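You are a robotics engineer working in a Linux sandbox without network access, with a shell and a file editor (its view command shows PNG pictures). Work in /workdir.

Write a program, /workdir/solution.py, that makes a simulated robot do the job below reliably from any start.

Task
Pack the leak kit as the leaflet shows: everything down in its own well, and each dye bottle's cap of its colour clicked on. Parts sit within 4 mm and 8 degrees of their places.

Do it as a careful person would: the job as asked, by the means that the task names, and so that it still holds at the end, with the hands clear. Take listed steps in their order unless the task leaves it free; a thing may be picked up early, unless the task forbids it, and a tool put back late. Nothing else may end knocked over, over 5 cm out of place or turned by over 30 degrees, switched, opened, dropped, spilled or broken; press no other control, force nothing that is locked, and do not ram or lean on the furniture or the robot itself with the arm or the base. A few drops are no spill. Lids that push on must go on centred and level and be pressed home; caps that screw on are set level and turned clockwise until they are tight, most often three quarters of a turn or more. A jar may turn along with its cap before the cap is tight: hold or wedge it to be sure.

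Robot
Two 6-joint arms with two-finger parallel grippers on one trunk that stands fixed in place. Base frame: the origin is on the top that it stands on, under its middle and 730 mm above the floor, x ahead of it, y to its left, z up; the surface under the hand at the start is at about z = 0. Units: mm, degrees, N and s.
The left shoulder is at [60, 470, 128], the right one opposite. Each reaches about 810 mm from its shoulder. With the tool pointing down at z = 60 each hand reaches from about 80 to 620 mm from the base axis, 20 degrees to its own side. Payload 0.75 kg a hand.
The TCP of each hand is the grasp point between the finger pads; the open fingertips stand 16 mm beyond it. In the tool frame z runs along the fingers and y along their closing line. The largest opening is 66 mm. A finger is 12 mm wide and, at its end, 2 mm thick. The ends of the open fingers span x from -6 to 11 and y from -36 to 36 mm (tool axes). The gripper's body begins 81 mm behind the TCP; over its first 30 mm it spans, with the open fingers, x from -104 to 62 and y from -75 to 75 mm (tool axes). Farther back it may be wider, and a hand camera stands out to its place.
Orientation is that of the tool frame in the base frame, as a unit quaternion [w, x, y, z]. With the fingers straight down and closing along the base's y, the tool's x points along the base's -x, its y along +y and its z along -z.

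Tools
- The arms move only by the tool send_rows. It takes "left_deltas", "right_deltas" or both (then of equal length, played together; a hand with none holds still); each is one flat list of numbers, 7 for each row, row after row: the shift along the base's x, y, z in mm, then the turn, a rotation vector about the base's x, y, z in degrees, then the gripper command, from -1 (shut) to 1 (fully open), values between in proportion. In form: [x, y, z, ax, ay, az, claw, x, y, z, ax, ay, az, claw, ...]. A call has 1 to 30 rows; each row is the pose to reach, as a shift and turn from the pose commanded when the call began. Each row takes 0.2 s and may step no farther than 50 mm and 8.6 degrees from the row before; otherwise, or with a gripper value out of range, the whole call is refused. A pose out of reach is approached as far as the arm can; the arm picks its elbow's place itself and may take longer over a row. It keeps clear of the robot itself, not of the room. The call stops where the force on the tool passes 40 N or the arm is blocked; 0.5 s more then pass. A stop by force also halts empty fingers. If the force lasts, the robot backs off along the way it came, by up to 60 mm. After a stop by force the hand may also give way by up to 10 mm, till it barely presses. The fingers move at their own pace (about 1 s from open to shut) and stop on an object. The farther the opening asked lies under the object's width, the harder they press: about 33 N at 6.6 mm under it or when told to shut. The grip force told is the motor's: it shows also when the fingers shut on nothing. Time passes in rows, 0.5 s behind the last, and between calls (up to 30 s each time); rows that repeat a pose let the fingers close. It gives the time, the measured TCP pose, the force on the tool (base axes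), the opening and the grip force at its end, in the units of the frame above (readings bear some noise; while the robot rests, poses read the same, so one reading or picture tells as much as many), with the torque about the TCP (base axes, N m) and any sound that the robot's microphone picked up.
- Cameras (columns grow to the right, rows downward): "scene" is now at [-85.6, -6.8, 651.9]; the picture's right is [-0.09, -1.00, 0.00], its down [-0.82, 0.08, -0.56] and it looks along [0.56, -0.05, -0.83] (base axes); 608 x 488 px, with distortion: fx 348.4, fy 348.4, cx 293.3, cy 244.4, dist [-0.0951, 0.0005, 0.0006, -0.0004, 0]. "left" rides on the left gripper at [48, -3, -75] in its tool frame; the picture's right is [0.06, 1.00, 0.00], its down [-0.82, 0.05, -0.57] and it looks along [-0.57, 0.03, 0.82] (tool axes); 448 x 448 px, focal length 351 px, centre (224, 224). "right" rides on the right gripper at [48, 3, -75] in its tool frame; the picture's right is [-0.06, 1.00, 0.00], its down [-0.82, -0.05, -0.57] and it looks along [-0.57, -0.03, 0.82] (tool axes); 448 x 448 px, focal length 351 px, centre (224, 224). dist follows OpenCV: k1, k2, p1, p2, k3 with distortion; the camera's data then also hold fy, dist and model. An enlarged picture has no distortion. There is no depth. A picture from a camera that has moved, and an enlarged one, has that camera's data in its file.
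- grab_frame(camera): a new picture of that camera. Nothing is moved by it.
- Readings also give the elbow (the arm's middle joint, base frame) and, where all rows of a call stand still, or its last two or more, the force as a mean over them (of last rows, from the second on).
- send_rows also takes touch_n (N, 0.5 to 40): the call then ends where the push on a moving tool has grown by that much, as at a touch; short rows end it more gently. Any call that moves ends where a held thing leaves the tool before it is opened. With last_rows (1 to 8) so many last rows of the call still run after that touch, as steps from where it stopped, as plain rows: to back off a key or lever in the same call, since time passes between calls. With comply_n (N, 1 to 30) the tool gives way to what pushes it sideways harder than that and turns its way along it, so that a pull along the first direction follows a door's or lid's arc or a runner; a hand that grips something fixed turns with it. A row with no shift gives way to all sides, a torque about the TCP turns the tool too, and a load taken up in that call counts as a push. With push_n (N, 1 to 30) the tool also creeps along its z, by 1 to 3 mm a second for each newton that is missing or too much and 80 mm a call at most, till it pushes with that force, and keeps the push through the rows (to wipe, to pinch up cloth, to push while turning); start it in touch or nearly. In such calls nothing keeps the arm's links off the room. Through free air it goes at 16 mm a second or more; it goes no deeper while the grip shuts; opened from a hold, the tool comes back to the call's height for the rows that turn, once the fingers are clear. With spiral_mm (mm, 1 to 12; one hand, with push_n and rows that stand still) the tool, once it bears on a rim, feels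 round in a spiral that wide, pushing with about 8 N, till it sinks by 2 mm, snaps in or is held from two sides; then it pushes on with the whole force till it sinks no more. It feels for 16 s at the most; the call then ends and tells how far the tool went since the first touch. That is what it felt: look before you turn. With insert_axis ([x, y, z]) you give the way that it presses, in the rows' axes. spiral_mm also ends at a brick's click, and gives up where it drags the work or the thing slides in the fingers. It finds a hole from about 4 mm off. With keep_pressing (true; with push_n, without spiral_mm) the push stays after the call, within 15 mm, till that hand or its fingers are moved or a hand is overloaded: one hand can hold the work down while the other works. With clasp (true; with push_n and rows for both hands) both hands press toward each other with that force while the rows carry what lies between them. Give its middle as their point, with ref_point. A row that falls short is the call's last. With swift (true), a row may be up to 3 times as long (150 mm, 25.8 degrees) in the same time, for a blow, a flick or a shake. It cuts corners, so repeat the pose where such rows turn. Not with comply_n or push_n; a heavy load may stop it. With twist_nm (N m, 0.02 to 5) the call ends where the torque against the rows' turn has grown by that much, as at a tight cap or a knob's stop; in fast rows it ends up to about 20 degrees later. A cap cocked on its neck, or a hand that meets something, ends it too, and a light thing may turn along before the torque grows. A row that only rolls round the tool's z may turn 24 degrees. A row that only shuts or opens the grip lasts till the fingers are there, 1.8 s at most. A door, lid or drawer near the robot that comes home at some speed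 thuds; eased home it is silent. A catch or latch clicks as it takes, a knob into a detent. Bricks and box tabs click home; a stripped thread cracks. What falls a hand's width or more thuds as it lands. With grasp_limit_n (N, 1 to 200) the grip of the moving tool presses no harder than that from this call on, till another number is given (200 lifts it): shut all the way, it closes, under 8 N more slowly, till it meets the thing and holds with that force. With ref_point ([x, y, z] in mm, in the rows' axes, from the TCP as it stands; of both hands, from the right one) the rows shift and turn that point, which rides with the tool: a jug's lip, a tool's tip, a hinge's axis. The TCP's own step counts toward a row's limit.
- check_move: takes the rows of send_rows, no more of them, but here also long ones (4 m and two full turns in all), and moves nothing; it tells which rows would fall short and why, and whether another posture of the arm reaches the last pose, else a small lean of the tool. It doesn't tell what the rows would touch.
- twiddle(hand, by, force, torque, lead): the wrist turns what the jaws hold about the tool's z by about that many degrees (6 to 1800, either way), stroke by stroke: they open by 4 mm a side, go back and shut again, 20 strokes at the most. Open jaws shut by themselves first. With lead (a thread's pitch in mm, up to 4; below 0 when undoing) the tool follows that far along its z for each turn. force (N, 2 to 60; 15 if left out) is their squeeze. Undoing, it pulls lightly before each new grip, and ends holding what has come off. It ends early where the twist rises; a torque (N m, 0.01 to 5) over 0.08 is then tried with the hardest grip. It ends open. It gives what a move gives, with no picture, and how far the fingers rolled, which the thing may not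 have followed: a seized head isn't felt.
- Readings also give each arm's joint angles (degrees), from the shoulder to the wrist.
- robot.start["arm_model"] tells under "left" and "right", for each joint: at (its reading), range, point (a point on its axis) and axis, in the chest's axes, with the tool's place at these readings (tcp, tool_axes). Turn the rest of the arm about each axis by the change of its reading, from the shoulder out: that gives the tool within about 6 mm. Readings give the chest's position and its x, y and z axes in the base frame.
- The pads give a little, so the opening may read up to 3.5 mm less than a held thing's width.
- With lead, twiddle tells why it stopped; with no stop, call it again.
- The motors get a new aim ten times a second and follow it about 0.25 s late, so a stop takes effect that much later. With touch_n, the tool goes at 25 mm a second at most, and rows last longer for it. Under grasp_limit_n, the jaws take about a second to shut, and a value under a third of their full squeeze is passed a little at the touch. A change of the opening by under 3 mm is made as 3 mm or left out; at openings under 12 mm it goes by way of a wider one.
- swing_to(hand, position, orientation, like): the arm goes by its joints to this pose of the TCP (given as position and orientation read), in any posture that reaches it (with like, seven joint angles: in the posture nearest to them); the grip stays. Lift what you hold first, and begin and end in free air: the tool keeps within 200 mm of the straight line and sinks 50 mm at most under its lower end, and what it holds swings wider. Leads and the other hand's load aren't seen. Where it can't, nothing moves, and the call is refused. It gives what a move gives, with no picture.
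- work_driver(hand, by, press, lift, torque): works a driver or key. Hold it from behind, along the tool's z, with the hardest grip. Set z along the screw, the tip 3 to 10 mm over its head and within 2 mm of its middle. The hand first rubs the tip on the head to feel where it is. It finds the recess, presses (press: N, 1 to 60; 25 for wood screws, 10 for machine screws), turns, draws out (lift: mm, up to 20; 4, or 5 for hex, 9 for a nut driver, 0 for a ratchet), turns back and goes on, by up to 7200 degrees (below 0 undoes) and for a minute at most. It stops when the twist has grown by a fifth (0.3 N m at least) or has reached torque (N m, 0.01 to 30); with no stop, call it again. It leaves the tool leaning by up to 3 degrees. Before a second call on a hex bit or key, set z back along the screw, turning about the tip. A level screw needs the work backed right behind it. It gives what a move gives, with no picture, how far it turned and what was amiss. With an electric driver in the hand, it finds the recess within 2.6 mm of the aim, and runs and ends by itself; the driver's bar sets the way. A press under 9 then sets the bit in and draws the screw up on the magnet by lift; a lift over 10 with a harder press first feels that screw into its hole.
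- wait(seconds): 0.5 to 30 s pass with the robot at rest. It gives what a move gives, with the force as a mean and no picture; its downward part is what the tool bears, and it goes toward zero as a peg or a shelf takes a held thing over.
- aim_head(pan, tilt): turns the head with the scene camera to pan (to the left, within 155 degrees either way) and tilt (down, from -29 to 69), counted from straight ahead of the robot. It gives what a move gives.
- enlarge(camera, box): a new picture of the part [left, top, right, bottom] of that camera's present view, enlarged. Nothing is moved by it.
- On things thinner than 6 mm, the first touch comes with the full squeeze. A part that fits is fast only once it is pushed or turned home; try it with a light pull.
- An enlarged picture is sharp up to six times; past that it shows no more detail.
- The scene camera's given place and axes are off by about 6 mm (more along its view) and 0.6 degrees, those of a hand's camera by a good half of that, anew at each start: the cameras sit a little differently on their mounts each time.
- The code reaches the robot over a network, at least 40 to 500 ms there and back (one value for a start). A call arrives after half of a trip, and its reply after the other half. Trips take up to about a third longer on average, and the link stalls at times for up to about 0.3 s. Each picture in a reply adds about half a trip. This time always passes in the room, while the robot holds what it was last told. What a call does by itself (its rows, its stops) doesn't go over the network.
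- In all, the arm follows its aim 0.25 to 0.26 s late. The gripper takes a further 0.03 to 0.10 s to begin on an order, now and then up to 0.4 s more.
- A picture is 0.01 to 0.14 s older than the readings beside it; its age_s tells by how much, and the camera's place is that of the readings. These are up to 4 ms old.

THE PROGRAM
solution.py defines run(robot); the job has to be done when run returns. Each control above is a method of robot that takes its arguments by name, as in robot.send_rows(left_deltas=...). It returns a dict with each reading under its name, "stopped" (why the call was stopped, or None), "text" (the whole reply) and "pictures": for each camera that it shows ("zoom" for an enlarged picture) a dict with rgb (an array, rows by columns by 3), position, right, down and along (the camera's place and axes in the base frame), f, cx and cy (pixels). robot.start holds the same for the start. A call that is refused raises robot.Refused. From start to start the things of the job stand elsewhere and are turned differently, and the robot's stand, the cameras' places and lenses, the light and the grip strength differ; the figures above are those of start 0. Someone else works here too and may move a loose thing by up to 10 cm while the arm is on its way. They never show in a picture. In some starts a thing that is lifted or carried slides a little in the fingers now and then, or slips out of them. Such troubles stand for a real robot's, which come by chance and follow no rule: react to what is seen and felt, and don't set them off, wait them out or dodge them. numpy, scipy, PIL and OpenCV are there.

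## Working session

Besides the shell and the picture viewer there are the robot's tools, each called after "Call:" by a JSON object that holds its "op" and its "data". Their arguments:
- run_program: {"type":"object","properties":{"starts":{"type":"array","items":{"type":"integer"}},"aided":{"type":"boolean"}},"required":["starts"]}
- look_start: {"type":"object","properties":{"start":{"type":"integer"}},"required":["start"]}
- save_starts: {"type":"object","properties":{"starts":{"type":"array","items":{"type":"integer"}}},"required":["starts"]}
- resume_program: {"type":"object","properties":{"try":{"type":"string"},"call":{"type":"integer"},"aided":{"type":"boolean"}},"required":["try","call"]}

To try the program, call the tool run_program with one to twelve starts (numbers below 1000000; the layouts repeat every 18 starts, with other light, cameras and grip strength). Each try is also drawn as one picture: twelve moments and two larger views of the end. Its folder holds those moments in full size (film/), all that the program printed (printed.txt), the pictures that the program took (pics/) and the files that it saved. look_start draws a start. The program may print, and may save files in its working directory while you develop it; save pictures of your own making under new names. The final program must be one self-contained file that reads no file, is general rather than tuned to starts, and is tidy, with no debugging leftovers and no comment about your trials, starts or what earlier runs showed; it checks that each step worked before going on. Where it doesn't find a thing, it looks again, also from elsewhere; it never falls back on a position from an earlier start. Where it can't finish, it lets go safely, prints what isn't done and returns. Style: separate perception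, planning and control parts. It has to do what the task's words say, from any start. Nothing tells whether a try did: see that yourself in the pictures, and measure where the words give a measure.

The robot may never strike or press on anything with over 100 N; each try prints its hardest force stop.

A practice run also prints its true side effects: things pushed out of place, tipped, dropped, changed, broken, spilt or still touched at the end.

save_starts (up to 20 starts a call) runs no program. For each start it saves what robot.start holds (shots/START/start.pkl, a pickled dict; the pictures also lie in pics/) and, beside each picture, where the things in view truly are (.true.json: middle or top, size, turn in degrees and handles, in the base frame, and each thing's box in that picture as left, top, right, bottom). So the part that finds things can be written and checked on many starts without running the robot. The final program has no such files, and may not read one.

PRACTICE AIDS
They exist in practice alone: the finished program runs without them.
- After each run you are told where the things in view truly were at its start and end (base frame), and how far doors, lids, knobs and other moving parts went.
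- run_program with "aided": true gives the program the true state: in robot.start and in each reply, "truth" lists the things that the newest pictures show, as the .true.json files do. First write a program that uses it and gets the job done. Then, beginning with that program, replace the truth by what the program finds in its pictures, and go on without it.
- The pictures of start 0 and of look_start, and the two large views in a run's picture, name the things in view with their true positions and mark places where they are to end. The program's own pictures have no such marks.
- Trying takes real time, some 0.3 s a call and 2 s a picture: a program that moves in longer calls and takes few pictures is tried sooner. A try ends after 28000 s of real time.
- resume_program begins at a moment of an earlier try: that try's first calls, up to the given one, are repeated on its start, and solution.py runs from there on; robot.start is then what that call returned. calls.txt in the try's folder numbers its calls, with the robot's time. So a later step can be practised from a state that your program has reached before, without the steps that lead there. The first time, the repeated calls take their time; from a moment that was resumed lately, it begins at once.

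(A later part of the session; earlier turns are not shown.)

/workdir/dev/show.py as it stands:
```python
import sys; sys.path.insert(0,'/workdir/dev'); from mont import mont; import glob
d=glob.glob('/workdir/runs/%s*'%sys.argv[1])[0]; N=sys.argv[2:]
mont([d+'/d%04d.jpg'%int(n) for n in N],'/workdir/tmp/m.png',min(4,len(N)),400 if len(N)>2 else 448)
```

```bash
cd /workdir; cut -c1-150 runs/013_start10/log.txt | head -230
```

```text
  11 #11 FOUND 16 missing [] 4.16
  11 #12    fit widest bung d1 q0.83/311 [-0.6 -0.1 -0.2  0.9 -2.7  0.5]
  11 #13    fit wide bung d2 q0.89/265 [-0.6  0.3 -0.2 -1.3 -2.1 -1.3]
  11 #14    fit narrowest bung d3 q0.95/196 [-0.4  0.2 -0.1 -1.2 -2.3 -2.5]
  11 #15    fit long rod d4 q0.70/225 [ 0.3  0.1 -0.  -0.1 -0.   0.1]
  11 #16    fit short rod d5 q0.44/189 [-0.3 -0.2 -0.1 -2.4 -0.1  2.6]
  11 #17    fit torch d6 q0.77/151 [0.2 0.4 0.  0.8 0.  0.9]
  11 #18    fit blue bottle d7 q0.92/211 [-0.1 -0.   0.   0.3 -0.4  0. ]
  11 #19    fit red bottle d8 q0.98/216 [-0.2  0.1  0.1 -0.2 -0.3  0. ]
  11 #20    fit green bottle d9 q0.94/210 [ 0.1  0.1 -0.1  0.2 -0.5  0. ]
  11 #21    fit blue cap d10 q0.92/72 [ 0.2  0.  -0.  -0.6 -0.1 -0.1]
  11 #22    fit red cap d11 q0.79/81 [ 0.  -0.4 -0.  -0.6  0.2 -0.6]
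  11 #23    fit green cap d12 q0.76/63 [ 0.1  0.   0.   0.2 -0.1 -3.9]
  11 #24    fit pack d13 q0.81/221 [ 0.1 -0.3 -0.1 -1.2 -0.  -0.4]
  11 #25    fit gauge d14 q0.79/188 [ 0.6 -0.2  0.2 -0.1  0.1  0. ]
  11 #26    fit bell d15 q0.73/128 [-0.4  0.3 -0.   1.3  2.1  0. ]
  11 #27    fit narrow bung d16 q0.66/158 [ 0.2 -0.1 -0.1  0.4 -1.5 -1.3]
  25 #30    case d17 q0.88/309 [ 9.8  0.4 -7.6  1.3 -0.1  2.3]
  30 #33    case d18 q0.89/471 [ 0.1 -4.5  3.9 -0.6 -1.   0.6]
  39 #37    case d19 q0.97/445 [-0.4 -0.  -0.   0.1 -0.   0.1]
  43 #40    case d20 q0.91/621 [ 1.2  0.7 -0.1 -0.  -0.  -0. ]
  52 #44    case d21 q0.88/519 [-0.2  0.3 -0.3 -0.   0.1 -0.1]
  55 #47    case d22 q0.88/424 [ 0.   0.2  0.   0.  -0.1  0. ]
  58 #50    case d23 q0.87/575 [ 0.1 -0.2 -0.   0.  -0.   0. ]
  58 #50 calibrated left 7 [-0.6  0.2 -0.2  2.2  0.4 -3.6 -4.9  4.3  2.6  0.1 -0.1  0.1 -0.6 -0.8 -3.7 -0.2 -0.1  0.1]
  68 #55    case d24 q0.81/570 [  2.1 -13.5 -11.6  -4.6  -0.    4.9]
  73 #58    case d25 q0.87/628 [ 3.8  2.   1.8  0.8 -0.5 -0.3]
  83 #62    case d26 q0.92/484 [ 0.9  2.4  2.7 -0.   0.1 -0. ]
  86 #65    case d27 q0.90/448 [ 2.   0.   0.9 -0.2  0.1  0.2]
  95 #69    case d28 q0.86/459 [-0.   0.2 -0.4  0.   0.1  0. ]
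  98 #72    case d29 q0.92/643 [-0.   0.2 -0.1  0.1 -0.  -0. ]
 102 #75    case d30 q0.88/678 [-0.3 -0.3 -0.1 -0.   0.  -0.1]
 102 #75 calibrated right 7 [ -1.4   0.2  -0.1   4.6  -2.4   1.3 -16.2  -1.    2.7   0.2  -0.1  -0.1   1.5  -0.4   1.1  -0.2  -0.2  -0.1]
 106 #79 TAKE widest bung left [546.9 170.5  36.7] tilt 53 w 16.90 q [ 38.6  27.8 102.3 -93.2  17.2 106.8]
 111 #81    fit widest bung d31 q0.66/299 [ 0.  -0.7  1.8 -0.8  0.8  3. ]
 111 #81    fit widest bung d32 q0.70/289 [-1.3 -0.6  2.5 -1.   1.  -4.5]
 113 #83    fit widest bung d33 q0.71/263 [-1.1 -0.1 -0.  -0.2  0.1  1.3]
 117 #88    settle [ 1.3 -0.6 -1. ] -> [-1.2  0.1 -1.2  0.3  0.5 -0.2] 4
 118 #89    grip 0.00 -> 10.70 30.10
 121 #92    held d34 q0.11/247 [-1.  -0.1  0.4  0.  -1.8 -0.1] w 10.30
 121 #92    held d35 q0.21/249 [-1.6 -0.1  2.4  4.  -2.9 -9.1] w 10.30
 121 #92 SETBACK the part is not seen in the fingers
 122 #93    grip 20.80 -> 21.40 0.00
 129 #101 FOUND [('widest bung', [551.0, 174.0, 37.0])] missing [] 1.60
 129 #102    fit widest bung d36 q0.85/311 [-0.4 -0.2 -0.2  1.  -2.5  0.1]
 129 #102 TAKE widest bung left [550.7 173.9  36.7] tilt 52 w 16.90 q [ 37.9  27.9 102.  -92.8  16.5 105.7]
 136 #104    fit widest bung d37 q0.67/297 [-0.9 -0.7  2.1 -0.9  0.8 -0.2]
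 136 #104    fit widest bung d38 q0.67/308 [-1.7 -0.5  2.5 -1.3  0.9  3. ]
 137 #106    fit widest bung d39 q0.73/259 [-1.2  0.3  0.2 -0.   0.1  1.4]
 142 #110    settle [ 0.9 -0.2 -1.3] -> [-0.2 -0.1  0.   0.3  0.1 -0.3] 3
 142 #111    grip 0.00 -> 11.00 31.00
 145 #114    held d40 q0.13/248 [-2.   0.   0.2 -0.  -2.   0. ] w 10.60
 145 #114    held d41 q0.16/247 [-2.5 -0.3 -2.3  5.4 -6.7 -7.1] w 10.60
 145 #114 SETBACK the part is not seen in the fingers
 146 #115    grip 21.10 -> 21.50 0.00
 153 #123 FOUND [('widest bung', [550.0, 173.0, 37.0])] missing [] 1.53
 153 #124    fit widest bung d42 q0.79/324 [-0.4 -0.1 -0.2  0.9 -2.7 -0.4]
 153 #124 TAKE widest bung left [550.1 173.2  36.9] tilt 53 w 16.90 q [ 46.8  37.8  83.7 -67.4  51.7 107.6]
 159 #126    fit widest bung d43 q0.68/285 [-1.5  0.5  1.7 -0.2  1.  -1.3]
 159 #126    fit widest bung d44 q0.73/283 [ -2.    0.2   2.    0.4   1.3 -10.4]
 161 #128    fit widest bung d45 q0.67/268 [-0.6 -0.3  0.2 -0.6 -0.  -2.1]
 161 #128    fit widest bung d46 q0.67/267 [-0.6 -0.3  0.3 -0.7 -0.  -1.3]
 164 #131    settle [ 2.1  1.9 -1.1] -> [-0.2  0.2 -0.   0.2 -0.1  0.1] 2
 165 #132    grip 0.00 -> 11.20 30.50
 168 #135    held d47 q0.13/252 [-2.4 -0.   0.4  0.1 -1.6 -0.2] w 10.40
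 168 #135    held d48 q0.20/248 [-2.7 -0.2 -2.4  3.3 -6.2 -7.2] w 10.40
 168 #135 SETBACK the part is not seen in the fingers
 169 #136    grip 20.90 -> 21.40 0.00
 176 #144 FOUND [('widest bung', [549.0, 173.0, 37.0])] missing [] 1.55
 176 #145    fit widest bung d49 q0.79/321 [-0.2 -0.1 -0.1  1.  -2.7  0. ]
 176 #145 TAKE widest bung left [549.1 172.8  36.8] tilt 53 w 16.90 q [ 47.2  38.5  82.3 -66.4  53.7 107.8]
 182 #147    fit widest bung d50 q0.66/296 [-1.4  0.9  1.8 -0.2  0.9  0.5]
 182 #147    fit widest bung d51 q0.69/289 [-2.   0.7  2.   0.1  1.2 -7.4]
 184 #149    fit widest bung d52 q0.65/285 [-0.7 -0.7  0.5 -0.3 -0.  -0.6]
 184 #149    fit widest bung d53 q0.66/291 [-0.7 -0.7  0.5 -0.3  0.1 -3. ]
 186 #151    settle [ 3.  -0.6 -0.5] -> [ 0.1  0.3 -0.2  0.3 -0.3  0.5] 1
 187 #152    grip 0.00 -> 11.30 31.00
 190 #155    held d54 q0.17/252 [-0.6  0.1 -0.2  0.1 -1.4  0. ] w 10.70
 190 #155    held d55 q0.26/245 [-0.8  0.  -0.5  2.7 -2.4 -7.7] w 10.70
 190 #155   taken True TRUE [ 2.7  2.4 -3.3] tilt 1 yaw -11.0
 190 #155 SET widest bung final cost 5.33 tilt 48 lift -0.0 q [ 59.6  61.1  32.6  27.1  45.7 -47.6]
 190 #155    route 2 0.05
 196 #157    held d56 q0.25/228 [ 0.1 -0.2 -0.3  0.2 -0.1 -0.2] w 10.60
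 196 #157    held d57 q0.27/231 [ 0.3  0.  -0.2  1.1  0.9 -1.9] w 10.60
 196 #157    case d58 q0.91/114 [ 0.1  0.1  0.2  0.  -0.1 -0. ]
 200 #160    settle [-0.3 -0.7  2.3] -> [-0.1 -0.1 -0.8  0.5  0.2 -0.3] 2
 200 #161    held d59 q0.26/222 [-0.   0.   0.3  0.1 -0.1 -0.1] w 10.60
 200 #161    held d60 q0.25/219 [-0.  -0.   0.4  1.2 -0.2  0.8] w 10.60
 200 #161    case d61 q0.82/125 [ 0.3  0.3  0.2  0.  -0.1 -0. ]
 205 #165    settle [ 2.1  1.6 -3.3] -> [ 1.   1.9 -2.6  1.  -0.8 -0.5] 3
 206 #167    held d62 q0.29/227 [ 0.4 -0.1  0.2  0.2 -4.3 -0.3] w 10.40
 206 #167    held d63 q0.33/227 [ 0.3  0.1  2.4  1.1 -3.  -1.4] w 10.40
 206 #167    case d64 q0.86/159 [ 0.6  0.6  0.2 -0.  -0.   0. ]
 212 #173    settle [1.4 1.1 0. ] -> [ 0.   0.2 -0.1 -0.7  0.2 -0.1] 5
 212 #174    held d65 q0.28/218 [ 0.1  0.   0.1 -0.1  0.4 -0. ] w 10.60
 212 #174    held d66 q0.28/218 [-0.  -0.1  1.2 -0.4  1.1  0. ] w 10.60
 212 #174    case d67 q0.89/131 [ 0.6  0.4  1.  -0.1 -0.1 -0. ]
 217 #178    settle [ 0.3  2.  -7.7] -> [ 0.7  2.3 -7.9  1.8  0.8 -0.8] 3
 219 #180    held d68 q0.13/140 [-0.2  0.  -0.3  0.  -0.8  0. ] w 10.60
 219 #180    held d69 q0.40/125 [ -1.9  -0.3   0.9   3.5 -15.3  -5.8] w 10.60
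 219 #180    case d70 q0.68/136 [-0.4  0.7  0.2 -0.  -0.1 -0.1]
 219 #180 SETBACK out of reach
 220 #181    grip 21.10 -> 20.80 0.50
 228 #189 FOUND [('widest bung', [358.0, -180.0, 67.0])] missing [] 5.42
 228 #190    fit widest bung d71 q0.29/313 [-0.6 -0.1 -0.2 -0.1  1.4  0.5]
 228 #190 TAKE widest bung right [ 358.  -180.1   66.8] tilt 0 w 16.90 q [44.  18.6 93.3 -4.3 70.9 40.4]
 238 #192    fit widest bung d72 q0.26/243 [ 8.1 -2.5  0.2 -0.5 -0.3  0.3]
 238 #192    fit widest bung d73 q0.75/201 [ 10.6  -4.3 -12.8   0.    3.9   0.5]
 238 #192   taken False TRUE [ 5.4 -2.6 -5. ] tilt 0 yaw -108.0
 238 #192 TAKE widest bung right [ 368.6 -184.4   54. ] tilt 4 w 16.90 q [41.4 22.5 90.  -1.8 73.3 36.4]
 239 #194    fit widest bung d74 q0.71/222 [ 0.1 -0.2 -0.4  0.1  0.2  0.4]
 241 #196    fit widest bung d75 q0.65/204 [ 0.1  0.1 -0.3 -0.3 -0.6  1.3]
 241 #196    fit widest bung d76 q0.74/196 [ 0.1  0.  -1.9 -0.2 -4.9  0.3]
 246 #201 STOPPED stopped in row 1 (right hand): the force on the tool passed its limit at 40 N (the readings are from after the stop); the commanded 
 246 #201 SETBACK stopped in row 1 (right hand): the force on the tool passed its limit at 40 N (the readings are from after the stop); the commanded 
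 247 #205 TAKE wide bung right [ 360.8 -298.9   36.9] tilt 3 w 16.90 q [ 31.9   9.  114.   -7.6  58.5 -62.6]
 247 #205    route 2 0.01
 252 #207    fit wide bung d77 q0.88/217 [-2.8  1.9  1.9  1.8  0.8 -1.7]
 254 #209    fit wide bung d78 q0.86/196 [ 0.2 -0.4  0.8  0.3  0.9 -0.5]
 258 #214    settle [-0.7 -1.5 -2.3] -> [-0.3  0.3  0.1 -0.1 -0.2  0.3] 4
 259 #215    grip 0.00 -> 10.30 31.30
 262 #218    held d79 q0.16/166 [-0.3  0.2  0.8  0.2 -0.6 -0.2] w 10.30
 262 #218    held d80 q0.15/162 [-0.8  0.1  2.1  2.4 -0.4  1.6] w 10.30
 262 #218 SETBACK the part is not seen in the fingers
 264 #219    grip 20.80 -> 21.40 0.10
 270 #227 FOUND [('wide bung', [362.0, -300.0, 37.0])] missing [] 1.67
 270 #228    fit wide bung d81 q0.90/266 [-0.6  0.3 -0.1 -1.2 -2.2 -1.8]
 270 #228 TAKE wide bung right [ 361.8 -299.6   36.9] tilt 3 w 16.90 q [ 31.7   9.1 113.9  -7.6  58.5 -62.3]
 277 #230    fit wide bung d82 q0.88/216 [-2.5  1.3  2.3  1.7  1.1 -1.7]
 279 #232    fit wide bung d83 q0.88/200 [-0.2  0.1  0.4  0.3  0.7 -0.3]
 281 #234    settle [ 0.1  0.8 -1.9] -> [-0.3  0.3  0.1 -0.2  0.1  0.4] 1
 282 #235    grip 0.00 -> 10.20 30.60
 285 #238    held d84 q0.14/162 [-0.2  0.   0.7  0.1 -0.8 -0. ] w 10.10
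 285 #238    held d85 q0.18/161 [-0.7  0.2  1.9  3.1 -0.5  2.5] w 10.10
 285 #238 SETBACK the part is not seen in the fingers
 286 #239    grip 20.60 -> 21.10 0.00
 292 #247 FOUND [('wide bung', [362.0, -300.0, 37.0])] missing [] 1.68
 292 #248    fit wide bung d86 q0.91/263 [-0.6  0.5 -0.1 -1.4 -1.9  4.2]
 292 #248 TAKE wide bung right [ 361.  -299.7   36.9] tilt 3 w 16.90 q [ 31.7   9.  114.   -7.5  58.5 -54.4]
 299 #250    fit wide bung d87 q0.89/216 [-2.5  1.3  2.6  1.6  0.5  1.1]
 301 #252    fit wide bung d88 q0.87/197 [-0.3  0.1  0.3  0.2  1.1  3.5]
 304 #255    settle [ 0.3  0.1 -1.6] -> [ 0.2  0.   0.5  0.1 -0.   0.2] 2
 305 #256    grip 0.00 -> 10.20 30.90
 308 #259    held d89 q0.12/164 [-0.   0.   0.6  0.1 -0.9 -0. ] w 10.10
 308 #259    held d90 q0.18/153 [-0.5 -0.2  1.8 -1.8 -0.3 -0.2] w 10.10
 308 #259 SETBACK the part is not seen in the fingers
 309 #260    grip 20.60 -> 21.10 0.10
 316 #268 FOUND [('wide bung', [359.0, -302.0, 37.0])] missing [] 1.67
 316 #269    fit wide bung d91 q0.90/263 [-0.6  0.4 -0.1 -1.3 -1.9  4.9]
 316 #269 TAKE wide bung right [ 358.8 -301.3   36.9] tilt 3 w 16.90 q [ 31.6   8.6 114.6  -7.4  58.3 -54.3]
 322 #271    fit wide bung d92 q0.87/220 [-2.5  1.5  2.2  1.4  0.6  0.6]
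 324 #273    fit wide bung d93 q0.87/194 [-0.   0.2  0.5  0.4  1.1 -0.3]
 327 #275    settle [-0.  -0.1 -2.5] -> [ 0.1 -0.  -0.  -0.2 -0.1 -0.2] 1
 328 #276    grip 0.00 -> 10.20 30.70
 330 #279    held d94 q0.13/169 [ 0.2 -0.   0.3 -0.1 -0.5  0. ] w 10.10
 330 #279    held d95 q0.16/157 [-0.2 -0.2  1.6 -2.5 -0.1 -1. ] w 10.10
 330 #279 SETBACK the part is not seen in the fingers
 332 #280    grip 20.60 -> 21.10 0.10
 338 #288 FOUND [('wide bung', [358.0, -302.0, 37.0])] missing [] 1.67
 338 #289    fit wide bung d96 q0.88/265 [-0.6  0.3 -0.2 -1.2 -2.1 -2.4]
 338 #289 TAKE wide bung right [ 357.9 -301.9   36.9] tilt 3 w 16.90 q [ 31.7   8.3 115.   -7.6  58.2 -62.1]
 345 #291    fit wide bung d97 q0.90/217 [-2.6  1.3  2.4  1.7  1.  -1.6]
 347 #293    fit wide bung d98 q0.86/198 [-0.1  0.   0.4  0.3  0.7 -1. ]
 352 #298    settle [-0.3 -0.3 -2.5] -> [ 0.8  0.8  1.4 -0.  -0.6  0.5] 4
 353 #299    grip 0.00 -> 10.30 31.20
 356 #302    held d99 q0.15/168 [-0.5  0.   0.6  0.  -0.7 -0. ] w 10.30
 356 #302    held d100 q0.21/163 [-0.7  0.2  0.7  2.6 -0.5  0. ] w 10.30
 356 #302 SETBACK the part is not seen in the fingers
 357 #303    grip 20.80 -> 21.40 0.00
 363 #311 FOUND [('wide bung', [356.0, -303.0, 37.0])] missing [] 1.53
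 363 #312    fit wide bung d101 q0.90/263 [-0.6  0.4 -0.1 -1.3 -1.8  3.6]
 363 #312 TAKE narrow bung left [269.3 213.1  24.9] tilt 17 w 34.00 q [ 61.    7.7 123.8 -24.3  47.8 101. ]
 369 #314    fit narrow bung d102 q0.87/186 [-1.2 -0.4  1.4  0.5  0.2  1.5]
 371 #316    fit narrow bung d103 q0.87/205 [-0.  -0.4  0.6 -0.1 -0.1  0.6]
 373 #318    settle [ 0.4 -0.4 -0.7] -> [ 0.2 -0.3 -0.  -0.2 -0.2  0. ] 1
 374 #319    grip 0.00 -> 21.80 30.80
 374 #319 SETBACK the fingers did not close on it
 376 #320    grip 32.30 -> 32.20 0.80
 378 #324    route 2 0.02
 382 #328 FOUND [] missing ['narrow bung'] 4.61
 382 #328 SETBACK it is not found
 382 #334 FOUND [] missing ['narrow bung'] 4.62
 382 #334 SETBACK it is not found
 382 #340 FOUND [] missing ['narrow bung'] 4.64
 382 #340 SETBACK it is not found
 382 #346 FOUND [] missing ['narrow bung'] 3.36
 382 #346 SETBACK it is not found
 382 #352 FOUND [] missing ['narrow bung'] 4.32
 382 #352 TAKE narrowest bung right [ 452.9 -342.3   36.7] tilt 7 w 16.90 q [18.  25.5 88.8 -2.6 75.4 23.2]
 412 #354    fit narrowest bung d104 q0.65/204 [-2.7  0.9  1.9  0.5  0.3 -0.7]
 412 #354    fit narrowest bung d105 q0.78/187 [-2.7  1.   5.   0.8  1.4  2.3]
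 413 #356    fit narrowest bung d106 q0.83/155 [-0.1  0.2 -0.6  0.  -0.4 -0.6]
 418 #361    settle [ 0.2  1.2 -2.1] -> [-0.6 -1.3 -1.7 -0.7 -0.6  0.9] 4
 419 #362    grip 0.00 -> 10.20 31.00
 422 #365    held d107 q0.22/78 [-0.7  0.1 -0.2  0.2 -0.5  0.1] w 10.30
 422 #365    held d108 q0.22/79 [-1.3  0.2  1.2 -0.5 -2.9  0.9] w 10.30
 422 #365 SETBACK the part is not seen in the fingers
 423 #366    grip 20.80 -> 21.40 0.20
 429 #374 FOUND [('narrowest bung', [453.0, -343.0, 37.0])] missing ['narrow bung'] 5.50
 429 #375    fit narrowest bung d109 q0.95/207 [-0.6  0.4 -0.2 -1.4 -2.3 -0.6]
 429 #375 TAKE narrowest bung right [ 452.5 -342.2   36.7] tilt 7 w 16.90 q [17.1 24.6 90.2 -0.7 73.7 34.4]
 438 #377    fit narrowest bung d110 q0.67/196 [-2.8  0.9  1.6 -0.  -0.1 -2.7]
 438 #377    fit narrowest bung d111 q0.82/164 [-2.8  0.9  3.3  0.8  2.4 -1.9]
 440 #379    fit narrowest bung d112 q0.81/155 [ 0.4  0.1 -0.1  0.1 -0.2 -0.7]
 442 #381    settle [ 0.  -0.1 -2. ] -> [ 0.5  0.   1.   0.2 -0.1 -0.2] 1
 443 #382    grip 0.00 -> 10.10 31.50
 446 #385    held d113 q0.13/68 [-0.1 -0.  -0.  -0.1  0.2 -0. ] w 10.00
 446 #385    held d114 q0.30/71 [-1.2 -0.1  2.9 -0.2  0.4  2.3] w 10.00
 446 #385   taken True TRUE [ 4.8 -2.5  0.6] tilt 1 yaw 157.0
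 446 #385 SET narrowest bung final cost 0.42 tilt 10 lift 0.0 q [ 53.9  39.2  62.1   1.9  73.5 137. ]
 446 #385    route 2 0.03
 451 #387    held d115 q0.32/59 [-0.2  0.   0.  -0.2 -1.5 -0.1] w 10.00
 451 #387    held d116 q0.47/43 [-0.2  0.2  0.   1.9 -4.1 -1.3] w 10.00
 451 #387    case d117 q0.94/214 [ 0.9  0.6 -0.1  0.   0.   0. ]
 458 #394    settle [-0.3  0.3  1. ] -> [-0.1  0.3 -0.6 -0.9  0.2  0.2] 6
 458 #395    held d118 q0.37/49 [-0.   0.  -0.4  0.   0.6 -0.2] w 10.00
 458 #395    held d119 q0.47/58 [-0.6  0.1 -0.4  1.2  5.9 -1.1] w 10.00
 458 #395    case d120 q0.94/186 [ 0.4  0.6 -0.3  0.  -0.   0. ]
 463 #401    settle [-0.2 -2.6 -1. ] -> [-1.5 -1.7 -1.1 -0.9  0.1 -1.1] 6
 463 #402    held d121 q0.36/55 [-0.2  0.  -0.2 -0.3 -0.4 -0. ] w 10.00
 463 #402    held d122 q0.59/61 [ 0.5  0.1 -0.2  2.4  1.2  0. ] w 10.00
 463 #402    case d123 q0.95/199 [ 0.7  0.5 -0.   0.  -0.   0. ]
 465 #404    settle [ 0.2 -2.9 -1. ] -> [ 0.  -0.1 -0.3 -0.1 -0.4 -1. ] 2
 465 #405    held d124 q0.31/59 [-0.4  0.1  0.1 -0.  -0.3 -0.1] w 10.00
 465 #405    held d125 q0.51/43 [ 0.2  0.1  0.2 -2.6 -7.  -1. ] w 10.00
 465 #405    case d126 q0.93/217 [ 0.6  0.6  0.1 -0.   0.   0. ]
 470 #411    settle [-1.7  4.  -0.6] -> [ 2.4 -0.8 -1.3 -0.5 -0.5  1. ] 6
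 470 #412    held d127 q0.52/44 [-0.   0.   0.1 -0.1 -0.3  0.1] w 10.00
 470 #412    held d128 q0.33/61 [-0.9 -0.1  1.6 -0.8  4.6 -0.8] w 10.00
 470 #412    case d129 q0.91/196 [ 0.2  0.5 -0.3 -0.  -0.  -0. ]
```

```bash
cd /workdir; python3 dev/show.py 013_start10 31 33 34 56 78 79 103 107
```

```text
(no output)
```

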